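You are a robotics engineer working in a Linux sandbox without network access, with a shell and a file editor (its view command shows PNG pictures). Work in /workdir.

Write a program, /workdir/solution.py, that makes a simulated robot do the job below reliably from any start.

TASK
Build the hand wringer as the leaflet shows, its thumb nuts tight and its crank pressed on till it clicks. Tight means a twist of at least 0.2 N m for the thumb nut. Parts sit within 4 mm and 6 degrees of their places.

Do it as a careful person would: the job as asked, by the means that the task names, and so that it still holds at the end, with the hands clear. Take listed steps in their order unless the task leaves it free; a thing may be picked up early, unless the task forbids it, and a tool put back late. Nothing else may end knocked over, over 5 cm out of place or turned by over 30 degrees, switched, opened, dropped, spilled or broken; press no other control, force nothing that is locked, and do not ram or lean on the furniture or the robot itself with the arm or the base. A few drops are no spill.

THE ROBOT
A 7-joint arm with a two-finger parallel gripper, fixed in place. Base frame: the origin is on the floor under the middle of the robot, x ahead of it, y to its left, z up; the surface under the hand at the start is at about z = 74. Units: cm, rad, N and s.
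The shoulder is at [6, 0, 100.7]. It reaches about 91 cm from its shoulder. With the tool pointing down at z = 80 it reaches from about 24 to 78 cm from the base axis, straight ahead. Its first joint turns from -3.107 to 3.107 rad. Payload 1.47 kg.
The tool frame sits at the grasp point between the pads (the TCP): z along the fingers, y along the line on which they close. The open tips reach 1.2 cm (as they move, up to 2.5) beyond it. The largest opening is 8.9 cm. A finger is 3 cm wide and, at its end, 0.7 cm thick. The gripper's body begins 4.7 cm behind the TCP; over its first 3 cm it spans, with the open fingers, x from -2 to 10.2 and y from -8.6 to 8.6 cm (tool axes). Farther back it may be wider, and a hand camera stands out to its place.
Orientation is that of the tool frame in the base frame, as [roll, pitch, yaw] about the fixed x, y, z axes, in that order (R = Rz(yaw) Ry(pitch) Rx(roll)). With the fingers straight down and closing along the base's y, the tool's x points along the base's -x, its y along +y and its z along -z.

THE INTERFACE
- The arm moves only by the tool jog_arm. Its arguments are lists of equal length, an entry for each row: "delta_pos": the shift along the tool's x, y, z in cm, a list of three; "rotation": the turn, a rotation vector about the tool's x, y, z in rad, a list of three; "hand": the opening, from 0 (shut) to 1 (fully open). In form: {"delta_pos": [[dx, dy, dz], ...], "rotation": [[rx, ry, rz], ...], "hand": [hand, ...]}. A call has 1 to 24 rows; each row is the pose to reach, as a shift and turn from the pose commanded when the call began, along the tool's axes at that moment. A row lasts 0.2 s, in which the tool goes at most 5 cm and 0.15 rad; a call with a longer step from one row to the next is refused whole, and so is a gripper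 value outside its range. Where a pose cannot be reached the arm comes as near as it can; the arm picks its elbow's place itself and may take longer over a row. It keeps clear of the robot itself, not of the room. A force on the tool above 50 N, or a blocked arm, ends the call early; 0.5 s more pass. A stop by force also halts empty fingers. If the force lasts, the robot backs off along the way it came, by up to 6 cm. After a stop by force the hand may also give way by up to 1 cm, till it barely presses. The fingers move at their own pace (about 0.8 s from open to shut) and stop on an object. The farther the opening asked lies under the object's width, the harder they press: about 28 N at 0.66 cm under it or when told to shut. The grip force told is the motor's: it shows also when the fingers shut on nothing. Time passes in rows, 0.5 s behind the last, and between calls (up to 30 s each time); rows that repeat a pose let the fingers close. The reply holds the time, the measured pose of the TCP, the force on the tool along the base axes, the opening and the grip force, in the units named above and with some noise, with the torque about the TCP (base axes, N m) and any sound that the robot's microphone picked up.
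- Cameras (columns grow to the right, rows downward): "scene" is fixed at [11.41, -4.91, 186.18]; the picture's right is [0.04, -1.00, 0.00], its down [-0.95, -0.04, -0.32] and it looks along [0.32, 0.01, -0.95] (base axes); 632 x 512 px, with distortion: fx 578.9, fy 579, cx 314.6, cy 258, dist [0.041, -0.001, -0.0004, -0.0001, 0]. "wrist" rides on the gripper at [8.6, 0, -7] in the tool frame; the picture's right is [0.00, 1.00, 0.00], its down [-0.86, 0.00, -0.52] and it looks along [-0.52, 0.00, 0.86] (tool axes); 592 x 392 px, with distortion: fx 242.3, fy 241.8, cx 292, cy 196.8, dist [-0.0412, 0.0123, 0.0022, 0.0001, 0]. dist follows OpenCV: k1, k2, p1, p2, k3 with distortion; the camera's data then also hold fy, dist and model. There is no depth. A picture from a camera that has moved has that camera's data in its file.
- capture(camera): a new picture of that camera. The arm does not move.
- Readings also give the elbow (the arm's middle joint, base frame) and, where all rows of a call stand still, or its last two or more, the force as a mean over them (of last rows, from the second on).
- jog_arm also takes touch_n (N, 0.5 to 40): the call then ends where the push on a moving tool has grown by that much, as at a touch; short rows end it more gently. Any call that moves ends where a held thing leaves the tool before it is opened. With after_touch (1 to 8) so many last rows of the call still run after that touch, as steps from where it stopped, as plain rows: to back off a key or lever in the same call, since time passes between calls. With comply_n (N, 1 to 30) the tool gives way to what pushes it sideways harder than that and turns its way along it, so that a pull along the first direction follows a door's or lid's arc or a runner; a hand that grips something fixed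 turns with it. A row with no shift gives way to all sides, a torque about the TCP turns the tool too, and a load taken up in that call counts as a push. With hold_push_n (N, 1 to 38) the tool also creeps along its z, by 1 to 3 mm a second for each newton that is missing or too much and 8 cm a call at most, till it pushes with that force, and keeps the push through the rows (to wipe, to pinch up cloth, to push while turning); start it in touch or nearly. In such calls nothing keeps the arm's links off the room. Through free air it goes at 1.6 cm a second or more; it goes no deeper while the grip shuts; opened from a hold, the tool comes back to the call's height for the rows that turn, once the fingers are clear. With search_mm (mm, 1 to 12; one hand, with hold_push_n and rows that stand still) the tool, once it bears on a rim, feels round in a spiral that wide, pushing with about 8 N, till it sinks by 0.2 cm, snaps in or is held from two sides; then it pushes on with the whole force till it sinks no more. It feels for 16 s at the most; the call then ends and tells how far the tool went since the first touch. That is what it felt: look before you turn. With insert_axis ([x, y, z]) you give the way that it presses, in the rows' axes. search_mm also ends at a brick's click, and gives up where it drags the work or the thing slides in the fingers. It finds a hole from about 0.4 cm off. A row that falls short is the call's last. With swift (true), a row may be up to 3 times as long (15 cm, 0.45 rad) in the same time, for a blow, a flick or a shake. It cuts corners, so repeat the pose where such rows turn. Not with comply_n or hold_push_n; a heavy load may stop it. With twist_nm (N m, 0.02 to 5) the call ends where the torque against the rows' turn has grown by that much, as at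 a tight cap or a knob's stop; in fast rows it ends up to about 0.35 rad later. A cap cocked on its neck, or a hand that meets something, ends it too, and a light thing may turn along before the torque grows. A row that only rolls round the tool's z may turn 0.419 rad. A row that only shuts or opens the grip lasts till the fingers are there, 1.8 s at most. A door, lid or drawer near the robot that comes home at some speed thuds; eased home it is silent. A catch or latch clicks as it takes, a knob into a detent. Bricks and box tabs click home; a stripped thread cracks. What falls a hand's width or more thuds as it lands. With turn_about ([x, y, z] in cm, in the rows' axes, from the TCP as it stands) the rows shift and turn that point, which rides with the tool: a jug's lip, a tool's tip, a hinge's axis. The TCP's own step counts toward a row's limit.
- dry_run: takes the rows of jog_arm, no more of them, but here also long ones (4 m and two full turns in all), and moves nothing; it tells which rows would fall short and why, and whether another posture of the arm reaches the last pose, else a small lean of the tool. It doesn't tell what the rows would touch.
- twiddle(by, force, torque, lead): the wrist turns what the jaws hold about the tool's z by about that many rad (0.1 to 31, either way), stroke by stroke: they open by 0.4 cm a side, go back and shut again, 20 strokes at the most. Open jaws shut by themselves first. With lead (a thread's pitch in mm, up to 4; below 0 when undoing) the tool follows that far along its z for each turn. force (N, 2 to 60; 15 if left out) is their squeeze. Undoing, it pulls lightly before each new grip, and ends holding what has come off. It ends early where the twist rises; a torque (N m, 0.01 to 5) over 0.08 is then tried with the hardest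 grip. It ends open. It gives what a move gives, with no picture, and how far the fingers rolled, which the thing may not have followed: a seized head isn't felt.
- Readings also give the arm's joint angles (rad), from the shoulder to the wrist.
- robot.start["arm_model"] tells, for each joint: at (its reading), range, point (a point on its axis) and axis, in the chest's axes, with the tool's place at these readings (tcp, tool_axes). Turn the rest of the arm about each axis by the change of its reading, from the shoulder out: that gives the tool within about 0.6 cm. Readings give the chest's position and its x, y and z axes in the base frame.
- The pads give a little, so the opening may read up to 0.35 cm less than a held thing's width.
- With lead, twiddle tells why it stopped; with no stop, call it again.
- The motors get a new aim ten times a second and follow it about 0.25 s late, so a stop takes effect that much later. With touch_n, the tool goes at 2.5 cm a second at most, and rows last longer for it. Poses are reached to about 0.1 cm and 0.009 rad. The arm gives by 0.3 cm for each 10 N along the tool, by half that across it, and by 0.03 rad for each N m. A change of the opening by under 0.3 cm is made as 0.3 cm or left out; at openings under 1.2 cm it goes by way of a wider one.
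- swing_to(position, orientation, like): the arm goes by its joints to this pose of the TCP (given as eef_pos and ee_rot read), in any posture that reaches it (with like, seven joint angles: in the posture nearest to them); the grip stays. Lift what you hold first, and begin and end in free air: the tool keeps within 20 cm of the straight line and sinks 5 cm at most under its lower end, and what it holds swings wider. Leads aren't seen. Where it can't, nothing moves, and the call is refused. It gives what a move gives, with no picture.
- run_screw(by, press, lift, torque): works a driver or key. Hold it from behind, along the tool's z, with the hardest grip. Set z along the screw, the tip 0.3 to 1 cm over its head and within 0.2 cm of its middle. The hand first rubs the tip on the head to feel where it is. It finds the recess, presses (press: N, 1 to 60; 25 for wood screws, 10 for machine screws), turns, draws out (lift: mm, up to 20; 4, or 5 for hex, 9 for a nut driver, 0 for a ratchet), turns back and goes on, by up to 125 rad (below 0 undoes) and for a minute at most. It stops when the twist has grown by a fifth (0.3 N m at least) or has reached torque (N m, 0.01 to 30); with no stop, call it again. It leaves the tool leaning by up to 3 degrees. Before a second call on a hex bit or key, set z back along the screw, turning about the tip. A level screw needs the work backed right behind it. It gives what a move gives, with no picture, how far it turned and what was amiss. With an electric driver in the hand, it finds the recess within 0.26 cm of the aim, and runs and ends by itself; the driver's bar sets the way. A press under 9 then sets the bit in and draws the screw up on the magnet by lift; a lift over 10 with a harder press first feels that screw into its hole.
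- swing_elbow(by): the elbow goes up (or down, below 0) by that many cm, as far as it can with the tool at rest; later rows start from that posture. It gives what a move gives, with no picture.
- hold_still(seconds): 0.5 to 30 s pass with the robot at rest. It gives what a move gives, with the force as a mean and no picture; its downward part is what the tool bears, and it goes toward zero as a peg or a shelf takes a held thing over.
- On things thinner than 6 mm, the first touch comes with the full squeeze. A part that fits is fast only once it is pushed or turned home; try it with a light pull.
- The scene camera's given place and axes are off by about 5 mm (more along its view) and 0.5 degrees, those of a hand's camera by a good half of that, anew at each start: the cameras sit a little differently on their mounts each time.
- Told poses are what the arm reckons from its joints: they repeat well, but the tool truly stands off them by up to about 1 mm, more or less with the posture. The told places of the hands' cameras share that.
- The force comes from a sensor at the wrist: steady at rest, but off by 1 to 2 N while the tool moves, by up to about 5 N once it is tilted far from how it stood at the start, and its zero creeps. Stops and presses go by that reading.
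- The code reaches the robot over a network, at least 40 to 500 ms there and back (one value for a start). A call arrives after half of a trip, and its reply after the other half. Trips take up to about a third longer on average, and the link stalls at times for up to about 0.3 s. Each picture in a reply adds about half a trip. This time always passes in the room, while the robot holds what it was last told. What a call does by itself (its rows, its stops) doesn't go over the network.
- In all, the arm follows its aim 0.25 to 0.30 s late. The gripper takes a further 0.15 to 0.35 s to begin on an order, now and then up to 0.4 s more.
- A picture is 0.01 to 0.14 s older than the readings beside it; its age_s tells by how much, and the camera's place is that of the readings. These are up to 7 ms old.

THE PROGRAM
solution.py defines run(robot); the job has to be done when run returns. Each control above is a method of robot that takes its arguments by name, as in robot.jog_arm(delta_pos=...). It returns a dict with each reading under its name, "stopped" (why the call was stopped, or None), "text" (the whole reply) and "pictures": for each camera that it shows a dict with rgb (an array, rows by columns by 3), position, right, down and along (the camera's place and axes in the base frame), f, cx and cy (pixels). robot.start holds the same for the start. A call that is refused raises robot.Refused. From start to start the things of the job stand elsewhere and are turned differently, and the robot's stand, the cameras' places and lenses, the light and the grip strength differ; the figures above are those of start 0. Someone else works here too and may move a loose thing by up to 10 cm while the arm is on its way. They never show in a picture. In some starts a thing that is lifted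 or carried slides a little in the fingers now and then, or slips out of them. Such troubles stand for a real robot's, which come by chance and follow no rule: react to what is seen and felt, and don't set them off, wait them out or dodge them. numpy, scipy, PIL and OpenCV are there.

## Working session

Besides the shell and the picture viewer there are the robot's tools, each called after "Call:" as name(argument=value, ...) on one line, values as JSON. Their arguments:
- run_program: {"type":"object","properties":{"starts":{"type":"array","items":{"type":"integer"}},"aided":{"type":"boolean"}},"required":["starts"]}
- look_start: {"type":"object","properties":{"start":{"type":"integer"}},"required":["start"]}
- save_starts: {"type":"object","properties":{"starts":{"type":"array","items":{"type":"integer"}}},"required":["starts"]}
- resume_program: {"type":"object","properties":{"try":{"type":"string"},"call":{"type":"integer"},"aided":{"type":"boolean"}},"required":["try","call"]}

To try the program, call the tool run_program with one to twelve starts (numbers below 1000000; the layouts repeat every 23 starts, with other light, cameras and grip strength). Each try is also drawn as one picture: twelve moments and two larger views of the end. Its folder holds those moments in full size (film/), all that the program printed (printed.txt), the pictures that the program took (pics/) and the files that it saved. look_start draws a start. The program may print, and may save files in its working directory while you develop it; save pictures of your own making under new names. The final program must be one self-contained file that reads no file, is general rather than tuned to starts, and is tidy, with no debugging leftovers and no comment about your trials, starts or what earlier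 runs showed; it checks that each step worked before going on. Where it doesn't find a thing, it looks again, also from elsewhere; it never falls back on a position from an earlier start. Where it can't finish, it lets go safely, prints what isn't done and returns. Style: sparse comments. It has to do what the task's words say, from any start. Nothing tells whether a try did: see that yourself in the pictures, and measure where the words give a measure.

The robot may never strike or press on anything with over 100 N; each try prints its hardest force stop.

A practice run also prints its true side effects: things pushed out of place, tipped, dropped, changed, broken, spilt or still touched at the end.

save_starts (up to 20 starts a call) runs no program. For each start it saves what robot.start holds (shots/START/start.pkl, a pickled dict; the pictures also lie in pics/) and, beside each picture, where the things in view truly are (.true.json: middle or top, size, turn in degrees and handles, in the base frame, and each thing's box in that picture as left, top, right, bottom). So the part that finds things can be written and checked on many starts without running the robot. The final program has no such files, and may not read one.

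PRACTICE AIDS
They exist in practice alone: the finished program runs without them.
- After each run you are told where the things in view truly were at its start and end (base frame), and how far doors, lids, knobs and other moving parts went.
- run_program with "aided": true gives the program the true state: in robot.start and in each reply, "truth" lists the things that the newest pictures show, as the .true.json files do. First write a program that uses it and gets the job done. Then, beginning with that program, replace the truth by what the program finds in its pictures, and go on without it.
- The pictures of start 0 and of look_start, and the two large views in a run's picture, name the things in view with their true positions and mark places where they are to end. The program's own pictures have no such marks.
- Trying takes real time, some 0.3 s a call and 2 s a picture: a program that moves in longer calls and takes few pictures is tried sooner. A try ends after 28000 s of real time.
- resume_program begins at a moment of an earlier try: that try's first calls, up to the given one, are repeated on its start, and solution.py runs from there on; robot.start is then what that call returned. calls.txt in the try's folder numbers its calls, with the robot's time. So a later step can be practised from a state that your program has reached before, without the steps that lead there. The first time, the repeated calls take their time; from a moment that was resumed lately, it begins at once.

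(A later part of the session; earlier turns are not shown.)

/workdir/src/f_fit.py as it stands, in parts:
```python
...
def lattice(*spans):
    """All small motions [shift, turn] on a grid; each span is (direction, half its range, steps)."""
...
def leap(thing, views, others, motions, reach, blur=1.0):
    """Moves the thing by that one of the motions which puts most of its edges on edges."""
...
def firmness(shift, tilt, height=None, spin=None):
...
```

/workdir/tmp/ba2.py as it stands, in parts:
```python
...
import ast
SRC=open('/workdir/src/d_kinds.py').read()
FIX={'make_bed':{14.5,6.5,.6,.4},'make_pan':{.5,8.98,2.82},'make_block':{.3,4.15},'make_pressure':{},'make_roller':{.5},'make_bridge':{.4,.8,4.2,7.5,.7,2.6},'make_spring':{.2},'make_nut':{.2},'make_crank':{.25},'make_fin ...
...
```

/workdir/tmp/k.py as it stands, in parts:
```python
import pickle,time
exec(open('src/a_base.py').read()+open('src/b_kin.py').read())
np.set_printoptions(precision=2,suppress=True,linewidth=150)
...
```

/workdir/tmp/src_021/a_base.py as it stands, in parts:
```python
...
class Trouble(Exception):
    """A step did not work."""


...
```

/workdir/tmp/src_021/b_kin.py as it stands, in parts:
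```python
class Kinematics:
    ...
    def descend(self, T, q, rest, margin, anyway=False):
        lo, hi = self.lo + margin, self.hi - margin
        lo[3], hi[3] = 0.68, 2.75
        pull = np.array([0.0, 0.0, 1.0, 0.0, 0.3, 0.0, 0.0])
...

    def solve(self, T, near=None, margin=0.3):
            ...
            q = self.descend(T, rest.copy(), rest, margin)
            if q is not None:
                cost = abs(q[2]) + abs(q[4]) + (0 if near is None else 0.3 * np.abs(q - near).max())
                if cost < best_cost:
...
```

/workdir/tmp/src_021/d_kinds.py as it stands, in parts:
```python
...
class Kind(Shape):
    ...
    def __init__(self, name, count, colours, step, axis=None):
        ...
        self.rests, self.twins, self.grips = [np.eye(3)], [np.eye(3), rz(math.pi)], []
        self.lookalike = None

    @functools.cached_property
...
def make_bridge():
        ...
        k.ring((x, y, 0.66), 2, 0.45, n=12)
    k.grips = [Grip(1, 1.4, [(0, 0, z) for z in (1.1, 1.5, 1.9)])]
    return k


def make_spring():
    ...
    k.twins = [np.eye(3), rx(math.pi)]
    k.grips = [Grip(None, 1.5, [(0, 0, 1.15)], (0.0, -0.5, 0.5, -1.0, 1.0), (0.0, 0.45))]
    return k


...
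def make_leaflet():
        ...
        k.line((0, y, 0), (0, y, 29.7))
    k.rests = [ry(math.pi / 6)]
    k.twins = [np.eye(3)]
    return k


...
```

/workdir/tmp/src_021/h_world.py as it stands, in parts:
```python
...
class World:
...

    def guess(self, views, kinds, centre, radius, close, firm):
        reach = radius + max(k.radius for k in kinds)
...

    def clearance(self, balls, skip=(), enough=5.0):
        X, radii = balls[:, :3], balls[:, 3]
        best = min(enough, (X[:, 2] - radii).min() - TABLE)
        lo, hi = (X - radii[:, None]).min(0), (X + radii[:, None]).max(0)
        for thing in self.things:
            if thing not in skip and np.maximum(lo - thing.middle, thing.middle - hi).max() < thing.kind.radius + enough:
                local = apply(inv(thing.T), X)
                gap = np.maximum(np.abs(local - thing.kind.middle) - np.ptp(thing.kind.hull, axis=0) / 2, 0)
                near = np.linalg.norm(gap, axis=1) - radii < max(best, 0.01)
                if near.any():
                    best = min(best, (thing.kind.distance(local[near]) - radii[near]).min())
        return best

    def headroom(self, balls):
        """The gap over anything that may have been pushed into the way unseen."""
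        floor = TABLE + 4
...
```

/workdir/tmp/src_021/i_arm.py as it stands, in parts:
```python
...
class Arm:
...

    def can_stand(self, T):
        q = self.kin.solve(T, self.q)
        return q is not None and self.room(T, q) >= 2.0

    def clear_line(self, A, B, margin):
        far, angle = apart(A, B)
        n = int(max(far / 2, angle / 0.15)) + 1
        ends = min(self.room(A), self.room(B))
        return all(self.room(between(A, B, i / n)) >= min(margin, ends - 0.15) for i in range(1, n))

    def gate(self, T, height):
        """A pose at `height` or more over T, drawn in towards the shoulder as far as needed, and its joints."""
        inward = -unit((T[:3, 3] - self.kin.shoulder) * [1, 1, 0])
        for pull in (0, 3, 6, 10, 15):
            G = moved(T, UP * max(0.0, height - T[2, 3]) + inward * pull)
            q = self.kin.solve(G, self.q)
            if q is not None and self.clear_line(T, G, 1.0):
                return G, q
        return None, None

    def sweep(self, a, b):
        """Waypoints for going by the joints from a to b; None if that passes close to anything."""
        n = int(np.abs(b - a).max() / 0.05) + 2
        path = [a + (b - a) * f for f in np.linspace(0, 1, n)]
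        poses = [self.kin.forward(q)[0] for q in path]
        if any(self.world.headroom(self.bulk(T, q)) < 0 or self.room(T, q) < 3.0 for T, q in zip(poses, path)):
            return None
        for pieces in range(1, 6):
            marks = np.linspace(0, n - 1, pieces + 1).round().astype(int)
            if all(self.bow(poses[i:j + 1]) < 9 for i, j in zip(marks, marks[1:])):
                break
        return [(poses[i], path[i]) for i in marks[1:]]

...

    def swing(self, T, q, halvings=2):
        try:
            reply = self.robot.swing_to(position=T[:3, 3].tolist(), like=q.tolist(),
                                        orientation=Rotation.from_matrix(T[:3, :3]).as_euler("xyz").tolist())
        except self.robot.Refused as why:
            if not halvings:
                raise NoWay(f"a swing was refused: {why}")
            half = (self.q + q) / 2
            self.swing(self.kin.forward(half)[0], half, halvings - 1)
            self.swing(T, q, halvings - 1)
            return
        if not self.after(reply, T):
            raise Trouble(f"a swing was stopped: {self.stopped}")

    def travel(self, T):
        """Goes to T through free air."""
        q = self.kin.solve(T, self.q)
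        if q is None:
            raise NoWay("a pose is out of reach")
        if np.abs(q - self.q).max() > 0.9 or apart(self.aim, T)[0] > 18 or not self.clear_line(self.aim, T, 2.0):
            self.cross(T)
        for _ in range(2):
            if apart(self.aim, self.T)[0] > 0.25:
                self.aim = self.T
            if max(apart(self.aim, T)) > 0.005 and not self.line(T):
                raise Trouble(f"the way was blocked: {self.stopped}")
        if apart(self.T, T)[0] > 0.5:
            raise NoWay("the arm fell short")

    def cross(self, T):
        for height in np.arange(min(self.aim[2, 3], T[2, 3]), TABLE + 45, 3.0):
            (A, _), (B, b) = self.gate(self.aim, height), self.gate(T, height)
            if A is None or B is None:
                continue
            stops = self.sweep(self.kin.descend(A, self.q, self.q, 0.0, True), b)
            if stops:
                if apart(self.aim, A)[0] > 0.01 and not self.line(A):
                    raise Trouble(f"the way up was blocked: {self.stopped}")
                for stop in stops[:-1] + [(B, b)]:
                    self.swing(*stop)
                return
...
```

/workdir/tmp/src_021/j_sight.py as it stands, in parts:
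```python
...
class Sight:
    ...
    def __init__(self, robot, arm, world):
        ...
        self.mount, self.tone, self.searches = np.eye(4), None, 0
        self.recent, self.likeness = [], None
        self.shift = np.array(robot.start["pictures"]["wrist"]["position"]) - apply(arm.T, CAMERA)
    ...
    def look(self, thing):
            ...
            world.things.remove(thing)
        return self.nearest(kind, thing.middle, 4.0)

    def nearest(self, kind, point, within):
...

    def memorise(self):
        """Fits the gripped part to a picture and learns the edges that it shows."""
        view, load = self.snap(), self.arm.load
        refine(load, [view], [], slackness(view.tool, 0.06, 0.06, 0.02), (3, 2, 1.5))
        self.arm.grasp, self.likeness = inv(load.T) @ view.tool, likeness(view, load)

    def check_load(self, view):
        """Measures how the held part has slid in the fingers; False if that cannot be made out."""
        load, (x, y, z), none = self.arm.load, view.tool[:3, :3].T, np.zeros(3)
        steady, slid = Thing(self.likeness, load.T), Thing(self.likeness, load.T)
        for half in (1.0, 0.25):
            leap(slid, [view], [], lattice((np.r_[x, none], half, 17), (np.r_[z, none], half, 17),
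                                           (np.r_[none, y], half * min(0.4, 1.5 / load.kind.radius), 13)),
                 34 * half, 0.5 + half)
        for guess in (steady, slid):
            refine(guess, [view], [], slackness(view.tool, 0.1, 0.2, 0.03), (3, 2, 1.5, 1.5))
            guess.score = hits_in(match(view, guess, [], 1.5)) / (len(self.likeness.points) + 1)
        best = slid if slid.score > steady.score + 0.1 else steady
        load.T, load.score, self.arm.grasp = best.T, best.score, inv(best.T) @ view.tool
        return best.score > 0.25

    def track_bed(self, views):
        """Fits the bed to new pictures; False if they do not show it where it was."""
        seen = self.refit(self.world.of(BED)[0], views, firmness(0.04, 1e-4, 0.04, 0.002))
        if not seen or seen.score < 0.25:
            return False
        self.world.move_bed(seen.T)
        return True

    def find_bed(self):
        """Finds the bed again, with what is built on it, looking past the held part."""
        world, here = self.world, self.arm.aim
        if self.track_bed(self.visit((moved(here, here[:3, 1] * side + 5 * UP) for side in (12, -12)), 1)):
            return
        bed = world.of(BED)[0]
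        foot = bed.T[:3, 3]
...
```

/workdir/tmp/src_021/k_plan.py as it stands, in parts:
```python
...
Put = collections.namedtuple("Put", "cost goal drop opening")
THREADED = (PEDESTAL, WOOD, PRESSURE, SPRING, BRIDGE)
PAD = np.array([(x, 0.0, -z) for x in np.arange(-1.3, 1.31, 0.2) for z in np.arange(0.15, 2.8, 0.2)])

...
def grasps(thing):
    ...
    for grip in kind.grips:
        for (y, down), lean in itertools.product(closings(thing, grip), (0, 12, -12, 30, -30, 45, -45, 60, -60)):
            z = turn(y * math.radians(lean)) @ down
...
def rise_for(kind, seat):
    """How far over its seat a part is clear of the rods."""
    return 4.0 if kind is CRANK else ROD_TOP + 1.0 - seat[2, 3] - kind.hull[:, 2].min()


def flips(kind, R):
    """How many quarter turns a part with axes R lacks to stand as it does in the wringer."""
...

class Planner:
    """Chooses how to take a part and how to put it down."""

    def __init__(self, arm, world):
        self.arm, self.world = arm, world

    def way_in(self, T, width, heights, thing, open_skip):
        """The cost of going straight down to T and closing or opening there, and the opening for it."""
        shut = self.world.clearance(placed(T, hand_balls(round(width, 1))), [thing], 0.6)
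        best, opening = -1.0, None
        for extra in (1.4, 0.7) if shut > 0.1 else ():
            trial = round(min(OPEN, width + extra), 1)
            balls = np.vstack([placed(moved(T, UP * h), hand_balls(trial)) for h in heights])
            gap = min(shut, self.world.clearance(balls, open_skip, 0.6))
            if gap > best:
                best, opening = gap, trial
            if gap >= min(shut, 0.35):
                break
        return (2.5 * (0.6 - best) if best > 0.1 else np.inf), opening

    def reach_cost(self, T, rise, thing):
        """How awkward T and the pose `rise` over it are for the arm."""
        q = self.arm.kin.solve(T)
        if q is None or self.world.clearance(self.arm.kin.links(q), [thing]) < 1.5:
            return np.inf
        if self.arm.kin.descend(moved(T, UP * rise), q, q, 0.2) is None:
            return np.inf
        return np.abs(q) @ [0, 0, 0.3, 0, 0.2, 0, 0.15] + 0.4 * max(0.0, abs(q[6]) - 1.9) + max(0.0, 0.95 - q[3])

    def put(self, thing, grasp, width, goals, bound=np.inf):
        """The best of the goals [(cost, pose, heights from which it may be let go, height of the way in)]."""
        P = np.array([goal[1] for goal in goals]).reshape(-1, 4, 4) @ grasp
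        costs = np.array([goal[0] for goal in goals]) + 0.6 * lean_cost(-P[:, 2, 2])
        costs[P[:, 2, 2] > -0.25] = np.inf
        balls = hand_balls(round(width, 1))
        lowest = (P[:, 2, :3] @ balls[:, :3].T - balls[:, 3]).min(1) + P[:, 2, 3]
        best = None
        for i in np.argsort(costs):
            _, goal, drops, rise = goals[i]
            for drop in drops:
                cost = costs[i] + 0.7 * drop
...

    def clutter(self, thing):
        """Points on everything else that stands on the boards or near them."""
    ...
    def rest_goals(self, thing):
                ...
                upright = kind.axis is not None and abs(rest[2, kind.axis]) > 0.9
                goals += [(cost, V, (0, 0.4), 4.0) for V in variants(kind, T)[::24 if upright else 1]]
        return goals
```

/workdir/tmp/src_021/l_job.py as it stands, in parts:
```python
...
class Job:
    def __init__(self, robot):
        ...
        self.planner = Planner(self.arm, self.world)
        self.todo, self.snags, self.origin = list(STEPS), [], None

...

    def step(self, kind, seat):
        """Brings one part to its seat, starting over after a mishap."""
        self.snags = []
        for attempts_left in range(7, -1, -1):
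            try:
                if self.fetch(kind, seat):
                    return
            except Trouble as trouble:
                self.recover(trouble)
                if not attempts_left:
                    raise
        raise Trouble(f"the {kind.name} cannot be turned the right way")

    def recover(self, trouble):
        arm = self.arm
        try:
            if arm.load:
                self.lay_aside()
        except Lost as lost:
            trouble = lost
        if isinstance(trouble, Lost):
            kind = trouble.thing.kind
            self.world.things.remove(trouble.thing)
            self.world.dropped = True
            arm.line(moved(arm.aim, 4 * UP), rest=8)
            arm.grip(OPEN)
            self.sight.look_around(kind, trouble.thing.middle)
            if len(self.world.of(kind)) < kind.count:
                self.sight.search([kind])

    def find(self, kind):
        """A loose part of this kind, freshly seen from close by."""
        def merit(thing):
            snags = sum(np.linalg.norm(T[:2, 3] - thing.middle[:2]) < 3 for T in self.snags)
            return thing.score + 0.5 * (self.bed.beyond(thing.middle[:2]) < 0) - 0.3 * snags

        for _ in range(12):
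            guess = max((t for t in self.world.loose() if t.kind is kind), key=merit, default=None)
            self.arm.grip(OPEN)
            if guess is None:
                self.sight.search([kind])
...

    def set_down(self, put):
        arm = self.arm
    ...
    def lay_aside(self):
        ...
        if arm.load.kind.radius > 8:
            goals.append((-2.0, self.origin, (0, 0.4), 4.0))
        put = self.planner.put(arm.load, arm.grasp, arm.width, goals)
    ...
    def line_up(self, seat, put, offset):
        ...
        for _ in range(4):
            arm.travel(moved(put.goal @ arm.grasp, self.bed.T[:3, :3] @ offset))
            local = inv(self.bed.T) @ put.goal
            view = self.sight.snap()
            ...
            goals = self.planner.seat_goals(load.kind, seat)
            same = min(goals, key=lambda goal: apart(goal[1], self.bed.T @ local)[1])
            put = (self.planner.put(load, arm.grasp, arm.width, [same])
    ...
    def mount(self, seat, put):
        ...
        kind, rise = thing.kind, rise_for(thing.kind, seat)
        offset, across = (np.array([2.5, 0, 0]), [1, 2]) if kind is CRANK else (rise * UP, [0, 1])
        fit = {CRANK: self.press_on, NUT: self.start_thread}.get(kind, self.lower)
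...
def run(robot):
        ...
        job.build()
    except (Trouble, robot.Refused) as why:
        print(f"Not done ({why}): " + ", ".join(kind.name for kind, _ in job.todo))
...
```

```bash
cd /workdir && cat > tmp/e1.py <<'EOF'
exec(open('/workdir/tmp/ed.py').read())
# kinematics
sub('src/b_kin.py',"lo[3], hi[3] = 0.68, 2.75","lo[3], hi[3] = 0.45 + 0.6 * margin, 3.16 - 0.5 * margin")
sub('src/b_kin.py',"""            if q is not None:
                cost = abs(q[2])""","""            if q is not None and q[1] > -0.95 and abs(q[2]) < 1.6 and abs(q[4]) < 1.9:
                cost = abs(q[2])""")
# kinds
sub('src/d_kinds.py',"        self.lookalike = None\n","        self.lookalike, self.berth = None, 0.0\n")
sub('src/d_kinds.py',"""    k.rests = [ry(math.pi / 6)]
    k.twins = [np.eye(3)]""","""    k.rests, k.twins, k.berth = [ry(math.pi / 6)], [np.eye(3)], 1.0""")
sub('src/d_kinds.py',"for z in (1.1, 1.5, 1.9)])]","for z in (1.1, 1.5, 1.9, 2.2)])]")
sub('src/d_kinds.py',"""    k.grips = [Grip(None, 1.5, [(0, 0, 1.15)], (0.0, -0.5, 0.5, -1.0, 1.0), (0.0, 0.45))]""",
"""    k.grips = [Grip(across, width, [(0, 0, 1.15)], (0.0, -0.5, 0.5, -1.0, 1.0), (0.0, 0.45))
               for across, width in ((None, 1.5), (2, 2.3))]""")
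# world
between('src/h_world.py',"    def clearance(","    def headroom",'''    def clearance(self, balls, skip=(), enough=5.0):
        X = balls[:, :3]
        best = min(enough, (X[:, 2] - balls[:, 3]).min() - TABLE)
        lo, hi = (X - balls[:, 3:]).min(0), (X + balls[:, 3:]).max(0)
        for thing in self.things:
            kind = thing.kind
            if thing not in skip and np.maximum(lo - thing.middle, thing.middle - hi).max() < kind.radius + enough:
                local, radii = apply(inv(thing.T), X), balls[:, 3] + kind.berth
                gap = np.maximum(np.abs(local - kind.middle) - np.ptp(kind.hull, axis=0) / 2, 0)
                near = np.linalg.norm(gap, axis=1) - radii < max(best, 0.01)
                if near.any():
                    best = min(best, (kind.distance(local[near]) - radii[near]).min())
        return best

''')
# arm
between('src/i_arm.py',"    def can_stand(","    def sweep(",'''    def can_stand(self, T):
        q = self.kin.solve(T, self.q)
        return q is not None and self.room(T, q) >= 2.0

    @staticmethod
    def stations(A, B):
        far, angle = apart(A, B)
        return [between(A, B, f) for f in np.linspace(0, 1, int(max(far / 2.5, angle / 0.12)) + 2)]

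    def clear_line(self, A, B, margin):
        needed = min(margin, self.room(A) - 0.15, self.room(B) - 0.15)
        return all(self.room(T) >= needed for T in self.stations(A, B)[1:-1])

    def steer(self, T):
        """Goes straight to T: fast in the open, feeling its way near things."""
        poses = self.stations(self.aim, T)
        near = np.array([self.room(P) < 2.0 for P in poses])
        for careful, leg in itertools.groupby(zip(near[:-1] | near[1:], poses[1:]), lambda pair: pair[0]):
            if not self.rows([P for _, P in leg], **({"touch_n": 12} if careful else {})):
                raise Trouble(f"the way was blocked: {self.stopped}")

    def gate(self, T, height):
        """A pose at `height` or more over T, drawn in or out as far as needed, and its joints."""
        inward = -unit((T[:3, 3] - self.kin.shoulder) * [1, 1, 0])
        for margin, pull in itertools.product((0.3, 0.12), (0, 3, -3, 6, -6, 10, 15)):
            G = moved(T, UP * max(0.0, height - T[2, 3]) + inward * pull)
            q = self.kin.solve(G, self.q, margin)
            if q is not None and self.clear_line(T, G, 1.0):
                return G, q
        return None, None

''')
between('src/i_arm.py',"    def swing(",None,'''    def swing(self, T, q, halvings=2):
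        try:
            reply = self.robot.swing_to(position=T[:3, 3].tolist(), like=q.tolist(),
                                        orientation=Rotation.from_matrix(T[:3, :3]).as_euler("xyz").tolist())
        except self.robot.Refused as why:
            if halvings:
                half = (self.q + q) / 2
                self.swing(self.kin.forward(half)[0], half, halvings - 1)
                self.swing(T, q, halvings - 1)
            elif self.clear_line(self.aim, T, 2.0):
                self.steer(T)
            else:
                raise NoWay(f"a swing was refused: {why}")
            return
        if not self.after(reply, T):
            raise Trouble(f"a swing was stopped: {self.stopped}")

    def travel(self, T):
        """Goes to T through free air."""
        solutions = (self.kin.solve(T, self.q, margin) for margin in (0.3, 0.12))
        q = next((q for q in solutions if q is not None), None)
        if q is None:
            raise NoWay("a pose is out of reach")
        if np.abs(q - self.q).max() > 0.9 or apart(self.aim, T)[0] > 18 or not self.clear_line(self.aim, T, 2.0):
            self.cross(T)
        for _ in range(2):
            if apart(self.aim, self.T)[0] > 0.25:
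                self.aim = self.T
            if max(apart(self.aim, T)) > 0.005:
                self.steer(T)
        if apart(self.T, T)[0] > 0.5:
            raise NoWay("the arm fell short")

    def cross(self, T):
        for height in np.arange(min(self.aim[2, 3], T[2, 3]), TABLE + 45, 3.0):
            (A, _), (B, b) = self.gate(self.aim, height), self.gate(T, height)
            if A is None or B is None:
                continue
            stops = self.sweep(self.kin.descend(A, self.q, self.q, 0.0, True), b)
            if stops:
                if apart(self.aim, A)[0] > 0.01:
                    self.steer(A)
                for stop in stops[:-1] + [(B, b)]:
                    self.swing(*stop)
                return
        raise NoWay("there is no free way")
''')
# sight
sub('src/j_sight.py',"self.recent, self.likeness = [], None","self.recent, self.likenesses = [], []")
between('src/j_sight.py',"    def memorise(","    def track_bed(",'''    def memorise(self):
        """Fits the gripped part to a picture and learns the edges that it shows."""
        view, load = self.snap(), self.arm.load
        refine(load, [view], [], slackness(view.tool, 0.06, 0.06, 0.02), (3, 2, 1.5))
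        self.arm.grasp = inv(load.T) @ view.tool
        self.likenesses = [(kind, share / (edges_met(view, Thing(kind, load.T)) + 3))
                           for kind, share in ((likeness(view, load, self.world.things), 0.7), (load.kind, 0.3))]

    def check_load(self, view):
        """Measures how the held part has slid in the fingers; False if that cannot be made out."""
        load, (x, y, z) = self.arm.load, view.tool[:3, :3].T
        pads, angle = apply(view.tool, (0, 0, 1.5)), min(0.4, 1.5 / load.kind.radius)
        pivot = np.r_[np.cross(y, load.middle - pads), y]
        aside, deeper, fall = (np.r_[d, 0, 0, 0] for d in (x, z, unit(y * y[2] - UP)))
        fine = lattice((aside, 0.2, 13), (deeper, 0.2, 13), (pivot, angle / 4, 13))
        guesses = []
        for spans in ((), ((pivot, angle, 41), (fall, 0.15, 5)), ((fall, 1.0, 41), (pivot, angle / 3, 13)),
                      ((aside, 0.4, 11), (deeper, 0.4, 11), (pivot, angle / 2, 15)),
                      ((aside, 1.0, 17), (deeper, 1.0, 17), (pivot, angle, 13))):
            guess = Thing(self.likenesses[0][0], load.T)
            if spans:
                leap(guess, [view], [], lattice(*spans), 34)
                leap(guess, [view], [], fine, 8, 0.75)
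            refine(guess, [view], [], slackness(view.tool, 0.1, 0.2, 0.03), (3, 2, 1.5, 1.5))
            guess.score = sum(weight * edges_met(view, Thing(kind, guess.T)) for kind, weight in self.likenesses)
            slide = np.linalg.norm(apply(guess.T @ inv(load.T), pads) - pads)
            guess.evidence = guess.score - 0.08 * slide - 0.6 * apart(guess.T, load.T)[1] - 0.05 * bool(spans)
            guesses.append(guess)
        best = max(guesses, key=lambda guess: guess.evidence)
        if best.score > 0.33:
            load.T, self.arm.grasp = best.T, inv(best.T) @ view.tool
        load.score = best.score
        return best.score > 0.33

''')
sub('src/j_sight.py',"""        return self.nearest(kind, thing.middle, 4.0)
""","""        thing = self.nearest(kind, thing.middle, 4.0)
        if thing and views and kind.radius < 8:
            world.try_leaning(thing, views)
        return thing
""")
sub('src/h_world.py',"    def guess(self,",'''    def try_leaning(self, thing, views):
        """Tips a thing each way, and keeps the lean that suits the pictures much better."""
        kind, R, others = thing.kind, thing.T[:3, :3], [t for t in self.things if t is not thing]
        low = apply(thing.T, kind.hull)[:, 2].min()
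        levels = [level for level in (TABLE, TABLE + BOARD, TABLE + BED_TOP) if low - 1.5 < level < low + 0.5]
        axes, best = [axis for axis in R.T if abs(axis[2]) < 0.5], thing
        judge(thing, views, others)
        for axis, angle, level in itertools.product(axes, (0.12, -0.12, 0.28, -0.28), levels):
            guess = Thing(kind, kind.resting(turn(axis * angle) @ R, thing.middle, level))
            refine(guess, views, others, firmness(1.0, 0.3, 0.5, 0.2), (7, 5, 4, 3, 2, 1.5))
            if judge(guess, views, others) and guess.score > max(best.score, thing.score + 0.12):
                best = guess
        thing.T, thing.score = best.T, best.score

    def guess(self,''')
EOF
python3 tmp/e1.py; python3 - <<'EOF'
import pickle,glob
d=pickle.load(open(sorted(glob.glob('/workdir/runs/021*/data.pkl'))[0],'rb'))
print(d['start']['arm_model']['range'])
EOF
ls runs | tr '\n' ' '; cat tmp/dev.py; cat tmp/t13.py
```

```text
[[-3.05433, 3.05433], [-2.02458, 2.05949], [-3.05433, 3.05433], [-0.05236, 3.15905], [-3.05433, 3.05433], [-1.65806, 3.10669], [-3.05433, 3.05433]]
002_start1 004_start0 005_start0 006_start0 008_start0 009_start14 010_start0 011_start0 012_start0 013_start0 014_start0 015_start92 015_start94 016_start100 016_start101 016_start103 016_start104 016_start107 016_start109 016_start113 016_start93 016_start95 016_start96 016_start97 016_start99 017_start230 017_start233 017_start236 018_start230 018_start233 018_start236 018_start240 019_start236 020_start236 021_start253 021_start254 021_start255 021_start257 021_start258 021_start259 021_start260 021_start261 021_start262 021_start264 021_start265 021_start268 022_start257 023_start7 import glob,json,pickle,sys,re,time,os
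MODS=sorted(glob.glob('/workdir/src/*.py'))
for _m in MODS: exec(compile(open(_m).read(),_m,'exec'))
np.set_printoptions(precision=2,suppress=True,linewidth=170)
RUNS=sorted(glob.glob('/workdir/runs/01[56]_start*'),key=lambda d:int(d.split('start')[1]))
def rundir(n): return [d for d in RUNS if d.endswith('start%d'%n)][0]
def T_of(r): return pose(r['eef_pos'], Rotation.from_euler('xyz', r['ee_rot']).as_matrix())
def load(d):
    D=pickle.load(open(d+'/data.pkl','rb')); fs=sorted(glob.glob(d+'/pics/*_wrist.png'))[1:]
    shift=np.array(D['start']['wrist']['position'])-apply(T_of(D['start']),CAMERA); mount=np.eye(4); views=[]
    for r,f in zip(D['rec'],fs):
        v=View(dict(r['pic'],rgb=cv2.imread(f)[:,:,::-1]),mount,shift); v.tag=r['tag']; v.w=r['w']; v.hide_hand(r['w'])
        views.append(v)
    return D,views,mount
NAMES={'wringer bed':BED,'drip pan':PAN,'pedestal block':PEDESTAL,'wooden block':WOOD,'pressure block':PRESSURE,'drive roller':DRIVE,'idle roller':IDLE,'wringer bridge':BRIDGE,'pressure spring':SPRING,'thumb nut':NUT}
def draw(v,things,sc=2,others=None):
    im=cv2.resize(v.rgb[:,:,::-1].astype(np.uint8),None,fx=sc,fy=sc,interpolation=cv2.INTER_CUBIC)
    cs,_=cv2.findContours(cv2.resize(v.free.astype(np.uint8),None,fx=sc,fy=sc),cv2.RETR_LIST,cv2.CHAIN_APPROX_NONE); cv2.drawContours(im,cs,-1,(255,255,0),1)
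    for t in things:
        p,_=t.kind.edges(apply(inv(t.T),v.eye)); X=apply(t.T,p); ok=apply(inv(v.T),X)[:,2]>2
        for o in things: ok&=o.entry(X,v.eye-X,-.06)>1
        for u in v.project(X[ok]): cv2.circle(im,tuple(int(x) for x in (u+.5)*sc-.5),1 if sc>2 else 0,(255,0,255) if t.kind.colours[0]!='red' else (255,255,0),-1)
    return im
def prep(n):
    d=rundir(n); D,views,mount=load(d); tone=table_tone(views[:5])
    for v in views: v.colours=colour_maps(v.rgb,tone)
    return d,D,views,mount
def truth_err(D,t):
    c=[(np.linalg.norm(np.array(s['centre'])-t.middle),s) for s in D['seen'] if NAMES.get(s['name']) is t.kind]
    return min(c,key=lambda x:x[0]) if c else (9,None)
def tilt(t): return math.degrees(math.acos(np.clip(t.T[2,2],-1,1)))
KN={k.name:k for k in PARTS+SCENERY+[BED]}
def finger_view(views):
    v=copy.copy(views[0]); v.rgb=np.sort([x.rgb for x in views],axis=0)[-2]; v.free=np.ones_like(v.free); return v
def crop(v,things,t,sc=4,size=(130,95),at=None):
    im=draw(v,things,sc); u=v.project(t.middle if at is None else apply(t.T,at))*sc
    return cv2.getRectSubPix(im,(size[0]*sc,size[1]*sc),tuple(map(float,u)))
exec(open('/workdir/tmp/dev.py').read())
class Fake: pass
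def setup(n):
    d=rundir(n); D=pickle.load(open(d+'/data.pkl','rb')); m,th=pickle.load(open(d+'/fit2.pkl','rb'))
    r=Fake(); r.start=D['start']; w=World(); w.things=[Thing(KN[a],T) for a,T in th]; a=Arm(r,w); return w,a,Planner(a,w)
def desc(t,p):
    if not p: return 'NONE'
    take,put=p; G=t.T@take.grasp; P=put.goal@take.grasp; ln=lambda T:math.degrees(math.acos(np.clip(-T[2,2],-1,1)))*np.sign(-T[2,0]+1e-9)
    return '%.1f+%.1f w%.1f/%.1f l%.0f/%.0f p%s%s'%(take.cost,put.cost,take.width,take.opening,ln(G),ln(P),apply(take.grasp,(0,0,tip(take.width))).round(1),' drop %.1f'%put.drop if put.drop else '')
ends=(-ROD_X,ROD_X); rods=rectangle(ROD_X,ROD_Y)
STEPS=[(PAN,pose((0,0,2.1)))]+[(PEDESTAL,pose((x,0,2.1))) for x in ends]+[(DRIVE,pose((0,0,7.1)))]+[(WOOD,pose((x,0,7.1))) for x in ends]+[(IDLE,pose((0,0,11.2)))]+[(PRESSURE,pose((x,0,11.15))) for x in ends]+[(SPRING,pose((x,y,13.0))) for x,y in rods]+[(BRIDGE,pose((0,0,15.4)))]+[(NUT,pose((x,y,16.2))) for x,y in rods]
for n in map(int,sys.argv[1:]):
    w,a,P=setup(n); bed=w.of(BED)[0]; print('==',n)
    for kind,seat in STEPS:
        ts=[t for t in w.loose() if t.kind is kind]
        if not ts: print(kind.name,'missing'); continue
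        t=ts[0]; t0=time.time(); p=P.plan(t,P.seat_goals(kind,seat),centred if kind is NUT else lambda g:True); t1=time.time()-t0
        if len(sys.argv)<4 or not p or t1>3 or p[0].cost+p[1].cost>3 or p[1].drop: print(kind.name[-8:],'t%.0f'%tilt(t),desc(t,p),'%.1fs'%t1)
        if not p:
            t0=time.time(); p=P.plan(t,P.rest_goals(t)); print('   rest',desc(t,p),p and flips(kind,p[1].goal[:3,:3]),'%.1fs'%(time.time()-t0))
        t.seat=seat; t.T=bed.T@seat
    c=w.of(CRANK)[0]
    for e in (0,math.pi):
        t0=time.time(); goals=[(0,bed.T@pose(R=rz(e))@pose((x,0,7.1),R),(0,),5) for R in CRANK.rests for x in (15,)]
        print('crank',desc(c,P.plan(c,goals)),'%.1fs'%(time.time()-t0))
```

```bash
cd /workdir && for f in runs/0{18,19,20,21}*/log.txt; do grep -n "Lost" $f | cut -d: -f1 | while read l; do echo "== $f"; sed -n "$((l-4)),$((l))p" $f | cut -c1-200; done; done | head -90; grep -h "check_load" runs/021*/log.txt | awk '{print}' | wc -l
```

```text
== runs/018_start230/log.txt
  check_load s0.47 d[-0.   -0.   -0.01] a[-0.   -0.28 -0.05] terr [ 0.01 -0.03  0.64] tilt 0.0 cpu0
  track_bed False seen False s0.00 d[0.05 0.   0.  ] a[ 0.   -0.    0.08] cpu0
  > find_bed ()
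   .70 jog_a 5 [ 0.02 12.   -5.  ]  t161 [39.39, -9.4, 99.48] F [0.0, 0.5, -0.3] [-0.06, 0.01, 0.0] w 1.52 thud row 5: the held thing left the tool; the commanded pose is now the measured one
  !! find_bed Lost the drip pan slipped out of the fingers
== runs/021_start253/log.txt
   snap #22 cpu0
   track_bed True seen True s0.58 d[0.03 0.04 0.01] a[ 0.   -0.   -0.01] cpu0
  find_bed [] cpu0
  .64 jog_a 5 [ -0.04 -12.05   4.35]  t114 [47.43, -1.28, 95.51] F [0.2, 0.2, 0.1] [-0.04, 0.02, 0.0] w 4.52  row 5: the held thing left the tool; the commanded pose is now the measured one
 !! mount Lost the drip pan slipped out of the fingers
== runs/021_start253/log.txt
  .180 jog_a 4 [ 0.01  0.08 -5.  ]  t335 [40.44, -41.15, 85.73] F [0.2, -0.1, -0.2] [0.0, 0.03, 0.0] w 2.2  
 > mount
  .181 jog_a 6 [  0.04   0.25 -15.  ]  t337 [40.45, -41.13, 100.73] F [0.2, 0.1, -0.6] [-0.02, 0.04, 0.02] w 2.2  
  .182 swing    t339 [39.29, 6.87, 100.72] F [0.1, -0.4, 0.3] [0.04, 0.01, 0.01] w 0.0 thud the held thing left the tool; the commanded pose is now the measured one
 !! mount Lost the wooden block slipped out of the fingers
== runs/021_start257/log.txt
   .530 twidd   {'by': 31, 'torque': 0.3, 'lead': 1.25} t1201 [21.41, 33.92, 93.78] F [0.11, 0.12, 0.45] [-0.05, 0.03, -0.01] w 4.04   ('fingers rolled', 15.882) ('strokes', 6)
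   .531 twidd   {'by': 31, 'torque': 0.3, 'lead': 1.25} t1225 [21.48, 33.86, 93.75] F [0.13, 0.34, -0.27] [-0.02, 0.0, -0.01] w 3.96  the twist at the wrist rose to the torque asked for ('fingers roll
   .532 twidd   {'by': 31, 'torque': 0.3, 'lead': 1.25} t1251 [21.41, 33.84, 93.78] F [0.18, 0.2, -0.4] [-0.02, 0.02, 0.0] w 3.96  the twist at the wrist rose to the torque asked for ('fingers rolled'
   .533 twidd   {'by': 31, 'torque': 0.3, 'lead': 1.25} t1263 [21.41, 33.85, 93.78] F [0.23, 0.24, -0.28] [-0.04, 0.03, 0.0] w 3.96  the twist at the wrist rose to the torque asked for ('fingers rolle
  !! tighten Lost the thumb nut slipped out of the fingers
== runs/021_start257/log.txt
   snap #220 cpu0
   track_bed True seen True s0.68 d[-0.01 -0.02  0.01] a[-0. -0.  0.] cpu0
  find_bed [] cpu0
  .800 jog_a 5 [  0.05 -11.99   4.98]  t1557 [31.9, 28.51, 100.04] F [0.2, 0.2, 0.5] [-0.02, 0.03, 0.0] w 0.0  row 1: the held thing left the tool; the commanded pose is now the measured one
 !! mount Lost the thumb nut slipped out of the fingers
== runs/021_start257/log.txt
   .927 twidd   {'by': 31, 'torque': 0.3, 'lead': 1.25} t1872 [21.48, 33.69, 95.03] F [0.13, -0.03, 0.09] [0.01, 0.01, 0.0] w 3.92   ('fingers rolled', 15.708) ('strokes', 6)
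   .928 twidd   {'by': 31, 'torque': 0.3, 'lead': 1.25} t1908 [21.4, 33.71, 95.41] F [0.58, 0.72, 1.32] [0.06, -0.02, 0.0] w 1.48  the grip shut on nothing ('fingers rolled', 3.142) ('strokes', 2)
   .929 twidd   {'by': 31, 'torque': 0.3, 'lead': 1.25} t1970 [20.98, 34.04, 95.38] F [0.21, -0.31, 0.85] [0.04, 0.05, -0.02] w 2.4   ('fingers rolled', 18.85) ('strokes', 7)
   .930 twidd   {'by': 31, 'torque': 0.3, 'lead': 1.25} t2045 [21.08, 34.24, 95.52] F [0.22, 0.01, 0.14] [0.01, 0.05, -0.01] w 2.4   ('fingers rolled', 18.85) ('strokes', 7)
  !! tighten Lost the thumb nut slipped out of the fingers
== runs/021_start262/log.txt
  .128 jog_a 3 [0. 0. 0.]  t273 [40.51, -26.15, 80.8] F [-0.1, 0.06, -0.02] [0.01, -0.03, -0.02] w 2.19  
   snap #41 cpu0
  memorise d[0.02 0.   0.01] a[-0.11 -0.16 -0.02] terr [0.01 0.03 0.01] tilt 0.0 cpu0
  .130 jog_a 4 [ 0.01  0.03 -5.  ]  t275 [40.51, -26.14, 85.84] F [-0.4, 0.1, -0.3] [-0.01, -0.05, -0.01] w 0.0  row 4: the held thing left the tool; the commanded pose is now the measured one
 !! pick Lost the wooden block slipped out of the fingers
== runs/021_start262/log.txt
  .407 jog_a 3 [0. 0. 0.]  t846 [56.73, -16.72, 77.95] F [-0.87, 0.31, -0.07] [-0.02, -0.14, 0.01] w 2.69  
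   snap #115 cpu0
  memorise d[-0.01  0.    0.01] a[ 0.01  0.79 -0.  ] terr [-0.05  0.09 -0.  ] tilt 0.0 cpu0
  .409 jog_a 4 [ 0.03 -0.01 -5.  ]  t848 [56.65, -16.73, 82.94] F [-0.9, 0.1, -0.2] [-0.01, -0.14, 0.0] w 0.0  row 4: the held thing left the tool; the commanded pose is now the measured one
 !! pick Lost the thumb nut slipped out of the fingers
== runs/021_start262/log.txt
  > lay_aside
   > set_down
    .712 jog_a 4 [ 0.5  -3.17 -9.72]  t1986 [68.07, 7.72, 93.22] F [-1.4, 1.2, -2.9] [-0.22, -0.15, 0.08] w 6.8  
    .713 swing    t1990 [39.87, -29.07, 93.75] F [-2.6, 0.5, 0.0] [-0.14, -0.37, -0.01] w 4.76 thud the held thing left the tool; the commanded pose is now the measured one
   !! set_down Lost the crank slipped out of the fingers
== runs/021_start264/log.txt
  .425 jog_a 4 [-0.   -0.01 -5.  ]  t774 [47.61, -13.97, 83.23] F [-0.1, 0.1, -0.1] [-0.02, -0.01, 0.02] w 1.55  
 > mount
  .426 jog_a 6 [ -0.01  -0.04 -15.  ]  t776 [47.58, -13.97, 98.14] F [0.1, 0.3, -0.5] [-0.06, 0.01, 0.01] w 1.55  
  .427 swing    t778 [53.3, 6.86, 98.2] F [-0.6, 6.0, -0.5] [-0.6, -0.05, 0.03] w 0.0 thud the held thing left the tool; the commanded pose is now the measured one
 !! mount Lost the spring slipped out of the fingers
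357grep: runs/019*/log.txt: No such file or directory
grep: runs/020*/log.txt: No such file or directory
```

```bash
cd /workdir && cat > tmp/e2.py <<'EOF'
exec(open('/workdir/tmp/ed.py').read())
sub('src/k_plan.py','''THREADED =''','''# A pose for a part, the heights from which it may be let go there, and the hand's ways in and out as shifts.
Goal = collections.namedtuple("Goal", "cost pose drops way")
THREADED =''')
sub('src/k_plan.py',"(0, 12, -12, 30, -30, 45, -45, 60, -60)):","LEANS):")
sub('src/k_plan.py',"PAD = np","LEANS = [sign * lean for lean in (0, 12, 21, 30, 37, 45, 60) for sign in (1, -1)][1:]\nPAD = np")
sub('src/k_plan.py','''    return 4.0 if kind is CRANK else ROD_TOP + 1.0 - seat[2, 3] - kind.hull[:, 2].min()
''','''    return 6.0 if kind is CRANK else ROD_TOP + 1.0 - seat[2, 3] - kind.hull[:, 2].min()


def upward(height):
    return np.linspace(0, height, int(height / 1.7) + 2)[:, None] * UP
''')
between('src/k_plan.py',"class Planner:","    def clutter(",'''class Planner:
    """Chooses how to take a part and how to put it down."""

    def __init__(self, arm, world):
        self.arm, self.world, self.snags = arm, world, []

    def way_in(self, T, width, way, thing, open_skip):
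        """The cost of coming along `way` to T and closing or opening there, and the opening for it."""
        shut = self.world.clearance(placed(moved(T, way[0]), hand_balls(round(width, 1))), [thing], 0.6)
        best, opening = -1.0, None
        for extra in (1.4, 0.7) if shut > 0.1 else ():
            trial = round(min(OPEN, width + extra), 1)
            balls = np.vstack([placed(moved(T, shift), hand_balls(trial)) for shift in way])
            gap = min(shut, self.world.clearance(balls, open_skip, 0.6))
            if gap > best:
                best, opening = gap, trial
            if gap >= min(shut, 0.35):
                break
        return (2.5 * (0.6 - best) if best > 0.1 else np.inf), opening

    def reach_cost(self, T, way, thing):
        """How awkward T and the end of its way are for the arm; poses like those that failed cost more."""
        kin = self.arm.kin
        q = kin.solve(T)
        if q is None or self.world.clearance(kin.links(q), [thing]) < 1.5 or kin.solve(moved(T, way[-1])) is None:
            return np.inf
        strain = np.maximum(0, [abs(q[6]) - 1.9, 0.95 - q[3], -0.6 - q[1]]) @ [0.4, 1.0, 3.0]
        snags = sum(all(np.less(apart(T, snag), (1.2, 0.25))) for snag in self.snags)
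        return np.abs(q) @ [0, 0, 0.3, 0, 0.2, 0, 0.15] + strain + 1.5 * snags

    def put(self, thing, grasp, width, goals, bound=np.inf):
        """The best way to one of the goals with this grasp; None if there is none."""
        P = np.array([goal.pose for goal in goals]).reshape(-1, 4, 4) @ grasp
        costs = np.array([goal.cost for goal in goals]) + 0.6 * lean_cost(-P[:, 2, 2])
        costs[P[:, 2, 2] > -0.25] = np.inf
        balls = hand_balls(round(width, 1))
        lowest = (P[:, 2, :3] @ balls[:, :3].T - balls[:, 3]).min(1) + P[:, 2, 3]
        best = None
        for i in np.argsort(costs):
            for drop in goals[i].drops:
                cost = costs[i] + 0.7 * drop
                if cost >= bound or lowest[i] + drop < TABLE + 0.1:
                    continue
                way = np.maximum(goals[i].way, (-np.inf, -np.inf, drop))
                tight, opening = self.way_in(P[i], width, way, thing, [thing])
                if cost + tight < bound:
                    cost += tight + self.reach_cost(P[i], way, thing)
                    if cost < bound:
                        best, bound = Put(cost, goals[i].pose, drop, opening), cost - 0.1
                    break
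        return best

    def plan(self, thing, goals, usable=lambda grasp: True, bound=12.0):
        """The best way to take the thing to one of the goals, as (Take, Put); None if there is none."""
        best = None
        for cost, grasp, width in grasps(thing):
            if cost >= bound:
                break
            if not usable(grasp):
                continue
            T = thing.T @ grasp
            way = upward(clear_of(thing, T, width))
            tight, opening = self.way_in(T, width, way, thing, [])
            if cost + tight < bound:
                cost += tight + self.reach_cost(T, way, thing)
                put = self.put(thing, grasp, width, goals, bound - cost) if cost < bound else None
                if put:
                    best, bound = (Take(cost, grasp, width, opening), put), cost + put.cost - 0.1
        return best

    def seat_goals(self, kind, seat):
        """The ways for a part to sit at its seat, which is given in the bed's axes."""
        T = self.world.of(BED)[0].T @ seat
        rise = rise_for(kind, seat)
        if kind is not CRANK:
            drops = [d for d in (0, 0.4, 0.8, 1.5, 2.5, 4.5) if d == 0 or (kind in THREADED and d < rise - 2.5)]
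            return [Goal(0.0, V, drops, upward(rise)) for V in variants(kind, T)]
        way = np.vstack([upward(rise) + out * T[:3, 0] for out in (0, STAND_OFF / 2, STAND_OFF)])
        others = [t for t in self.world.things if t.kind is not LEAFLET]
        return [Goal(0.0, V, [0], way) for V in (T @ pose(R=rx(a)) for a in (1.57, -1.57, 1.25, -1.25))
                if self.world.clearance(specks(np.vstack(apply(V, kind.skin) + way[:, None])), others) > 0]

''')
sub('src/k_plan.py',"goals += [(cost, V, (0, 0.4), 4.0) for V in variants(kind, T)[::24 if upright else 1]]",
"goals += [Goal(cost, V, (0, 0.4, 0.8), upward(4)) for V in variants(kind, T)[::24 if upright else 1]]")
sub('src/k_plan.py','''def flips(''','''def clear_of(thing, T, width):
    """How far over the gripping pose T the fingers are well clear of the thing."""
    return max(5.0, apply(thing.T, thing.kind.hull)[:, 2].max() + 2.5 - apply(T, (0, 0, tip(width)))[2])


def flips(''')
sub('src/k_plan.py',"LEANS = [","STAND_OFF = 2.5\nLEANS = [")

sub('src/l_job.py',"self.todo, self.snags, self.origin = list(STEPS), [], None","self.todo, self.origin, self.target, self.lost = list(STEPS), None, None, None")
between('src/l_job.py',"    def step(","    def set_down(",'''    def step(self, kind, seat):
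        """Brings one part to its seat, starting over after a mishap."""
        self.planner.snags, why = [], "it cannot be turned the right way"
        for _ in range(10):
            try:
                self.target = None
                self.recover()
                if self.fetch(kind, seat):
                    return
            except Lost as lost:
                self.lost, why = lost.thing, lost
            except Trouble as trouble:
                self.planner.snags += [] if self.target is None else [self.target]
                why = trouble
        raise Failure(why)

    def recover(self):
        """Empties the hand, and looks for a part that has been lost."""
        arm, lost = self.arm, self.lost
        if arm.load:
            self.lay_aside()
        if lost:
            self.world.things.remove(lost)
            self.lost, self.world.dropped = None, True
            arm.line(moved(arm.aim, 4 * UP), step=1.0, rest=8)
            arm.grip(OPEN)
            self.sight.look_around(lost.kind, lost.middle)
            if len(self.world.of(lost.kind)) < lost.kind.count:
                self.sight.search([lost.kind])

    def find(self, kind):
        """A loose part of this kind, freshly seen from close by."""
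        def merit(thing):
            snags = sum(np.linalg.norm(T[:2, 3] - thing.middle[:2]) < 3 for T in self.planner.snags)
            return thing.score + 0.5 * (self.bed.beyond(thing.middle[:2]) < 0) - 0.3 * snags

        for _ in range(12):
            guess = max((t for t in self.world.loose() if t.kind is kind), key=merit, default=None)
            self.arm.grip(OPEN)
            if guess is None:
                self.sight.search([kind])
                continue
            thing = self.sight.look(guess)
            if thing:
                return thing
            if len(self.world.of(kind)) < kind.count:
                self.sight.look_around(kind, guess.middle)
        raise Trouble(f"the {kind.name} was not found")

    def fetch(self, kind, seat):
        """Takes a part to its seat; False if it, or a neighbour, first had to be set down elsewhere."""
        planner, thing = self.planner, self.find(kind)
        self.target = thing.T
        plan = planner.plan(thing, planner.seat_goals(kind, seat), lambda grasp: kind is not NUT or centred(grasp))
        if plan:
            self.pick(thing, plan[0])
            self.mount(seat, plan[1])
            return True
        gaps = {t: t.distance(apply(thing.T, kind.skin)).min() for t in self.world.loose() if t is not thing}
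        for mover in [thing] + sorted((t for t in gaps if gaps[t] < 4), key=gaps.get):
            plan = planner.plan(mover, planner.rest_goals(mover), bound=20.0)
            if plan:
                self.pick(mover, plan[0])
                self.set_down(plan[1])
                return False
        raise Trouble(f"the {kind.name} cannot be gripped")

    def pick(self, thing, take):
        arm, name = self.arm, thing.kind.name
        T = self.target = thing.T @ take.grasp
        rise = UP * clear_of(thing, T, take.width)
        arm.grip(take.opening)
        arm.travel(moved(T, rise))
        if not self.sight.confirm(thing):
            raise Trouble(f"the {name} has been moved")
        T = thing.T @ take.grasp
        if arm.line(moved(T, 0.6 * UP), step=1.0, touch_n=5):
            arm.line(T, step=0.2, rest=1, touch_n=5)
        if arm.T[2, 3] < T[2, 3] + 0.25:
            arm.grip(0)
        if arm.opening or abs(arm.width - take.width) > 0.35:
            arm.grip(take.opening)
            arm.line(moved(T, rise), step=1.5)
            raise Trouble(f"the {name} was not gripped")
        off = inv(T) @ arm.T
        arm.load, arm.grasp = thing, take.grasp @ pose(off[:3, 3] * [1, 0, 1], ry(rotvec(off[:3, :3])[1]))
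        self.origin = thing.T
        self.sight.memorise()
        arm.line(moved(arm.aim, rise), step=1.5)

''')
sub('src/l_job.py','''        arm = self.arm
        arm.travel(moved(put.goal @ arm.grasp, 4 * UP))
''','''        arm = self.arm
        self.target = put.goal @ arm.grasp
        arm.travel(moved(self.target, 4 * UP))
''')
sub('src/l_job.py',"goals.append((-2.0, self.origin, (0, 0.4), 4.0))","goals.append(Goal(-2.0, self.origin, (0, 0.4), upward(4)))")
sub('src/l_job.py','''            arm.travel(moved(put.goal @ arm.grasp, self.bed.T[:3, :3] @ offset))
''','''            self.target = put.goal @ arm.grasp
            arm.travel(moved(self.target, self.bed.T[:3, :3] @ offset))
''')
sub('src/l_job.py',"apart(goal[1], self.bed.T @ local)[1])","apart(goal.pose, self.bed.T @ local)[1])")
sub('src/l_job.py',"np.array([2.5, 0, 0])","np.array([STAND_OFF, 0, 0])")
sub('src/l_job.py',"    except (Trouble, robot.Refused) as why:","    except (Trouble, Failure, robot.Refused) as why:")
sub('src/a_base.py','''    """A step did not work."""
''','''    """An attempt did not work."""


class Failure(Exception):
    """A step cannot be done."""
''')
EOF
python3 tmp/e2.py; bash tmp/mk.sh; sed -n '/def mount/,/def press_on/p' src/l_job.py | head -5; bash tmp/lg.sh 257 520 545 220
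```

```text
ok
    def mount(self, seat, put):
        """Fits the held part at its seat, aiming a little differently after each miss."""
        arm, thing = self.arm, self.arm.load
        kind, rise = thing.kind, rise_for(thing.kind, seat)
        offset, across = (np.array([STAND_OFF, 0, 0]), [1, 2]) if kind is CRANK else (rise * UP, [0, 1])
 .520 swing t1062 [21.59 34.01 98.05] F [0.2 -0.1 -1.2] [0.03 0.03 0.0] w 2.6 
 .521 j 1 [0.05 0. 2.93] t1063 [21.49 33.97 95.05] F [0.2 0.0 -0.8] [0.02 0.03 0.0] w 2.6 
 snap #134
 check_load True s0.66 d[ 0.04 0. -0.05] a[-0.02 -0.12 0. ] terr [-33.9 4.39 17.12]
 track_bed True s0.72 d[-0.04 0.02 0.02] a[0. 0. 0.01]
 > to [21.46 33.98 93.18]
 .523 j 3 [-0.04 -0.05 0.62] T5 t1064 [21.47 33.96 94.44] F [0.16 -0.1 -0.99] [0.03 0.03 0.0] w 2.6 
 .524 j 17 [0.01 0. 1. ] T3 t1066 [21.45 33.95 94.12] F [0.1 -0.2 -0.3] [0.03 0.03 0.0] w 2.6 row 8: TOUCH; the commanded pose now lies on the rows line as far along as the tool got
 .525 j 15 [-0.02 0.02 0.03] t1070 [21.49 33.82 94.1] F [-0.2 -6.0 1.0] [0.02 -0.02 0.04] w 2.6 
 .526 j 5 [0. 0. 0.2] T3 t1072 [21.49 33.82 94.1] F [-0.1 -3.0 0.3] [-0.04 0.0 0.01] w 2.6 row 4: TOUCH; the commanded pose now lies on the rows line as far along as the tool got
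 start_thread True left [ 0.03 -0.16 0.92]
 .527 j 3 [0. 0. 0.] t1073 [21.45 34.0 94.1] F [0.0 -0.97 -0.29] [0.02 0.01 -0.01] w 4.04 
 .528 j 13 [-0.02 0. 0. ] t1076 [21.45 33.95 94.12] F [0.1 -0.1 -0.3] [0.02 0.01 0.0] w 4.04 
 .529 twidd {by: 31 torque: 0.3 lead: 1.25} t1140 [21.49 33.86 93.9] F [-0.18 -0.06 -0.41] [0.0 0.03 0.0] w 4.04 (fingers rolled 18.5) (strokes 7)
 .530 twidd {by: 31 torque: 0.3 lead: 1.25} t1201 [21.41 33.92 93.78] F [0.11 0.12 0.45] [-0.05 0.03 -0.01] w 4.04 (fingers rolled 15.882) (strokes 6)
 .531 twidd {by: 31 torque: 0.3 lead: 1.25} t1225 [21.48 33.86 93.75] F [0.13 0.34 -0.27] [-0.02 0.0 -0.01] w 3.96 the twist at the wrist rose to the torque asked for (fingers rolled 1.92) (strokes 3)
 .532 twidd {by: 31 torque: 0.3 lead: 1.25} t1251 [21.41 33.84 93.78] F [0.18 0.2 -0.4] [-0.02 0.02 0.0] w 3.96 the twist at the wrist rose to the torque asked for (fingers rolled 2.129) (strokes 4)
 .533 twidd {by: 31 torque: 0.3 lead: 1.25} t1263 [21.41 33.85 93.78] F [0.23 0.24 -0.28] [-0.04 0.03 0.0] w 3.96 the twist at the wrist rose to the torque asked for (fingers rolled 0.017) (strokes 2)
 !! tighten Lost the thumb nut slipped out of the fingers
 > recover
 .534 j 10 [ 0.03 -0.04 -4. ] t1266 [21.36 33.82 97.83] F [0.12 0.17 -0.29] [-0.05 0.01 -0.01] w 3.96 
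 .535 j 3 [0. 0. 0.] t1268 [21.36 33.83 97.83] F [0.18 0.23 -0.35] [-0.04 0.03 0.0] w 8.88 
 > look_around thumb nut
 .536 j 7 [ 0.05 0.01 -0.67] t1270 [21.42 33.91 98.41] F [0.5 0.3 -0.3] [-0.03 0.07 0.02] w 8.88 
 snap #135
 .538 swing t1273 [21.53 33.83 98.52] F [0.3 0.4 -0.1] [-0.05 0.02 -0.03] w 8.88 
 snap #136
 .540 swing t1277 [25.66 23.0 95.46] F [0.4 0.4 -0.7] [0.02 0.07 0.04] w 8.88 
 snap #137
 look_around [(thum [48.8 36.9 75.7] np.float64(0.71)) (thum [55.4 29.6 75.7] np.float64(0.7))]
 > search 
 .542 j 2 [ 2.03 0. -2.21] t1279 [25.67 22.95 98.53] F [0.4 0.4 -0.9] [0.04 0.07 0.05] w 8.88 
 .544 swing t1281 [15.35 32.55 96.46] F [0.4 0.4 -0.7] [0.0 0.05 0.03] w 8.88 
```

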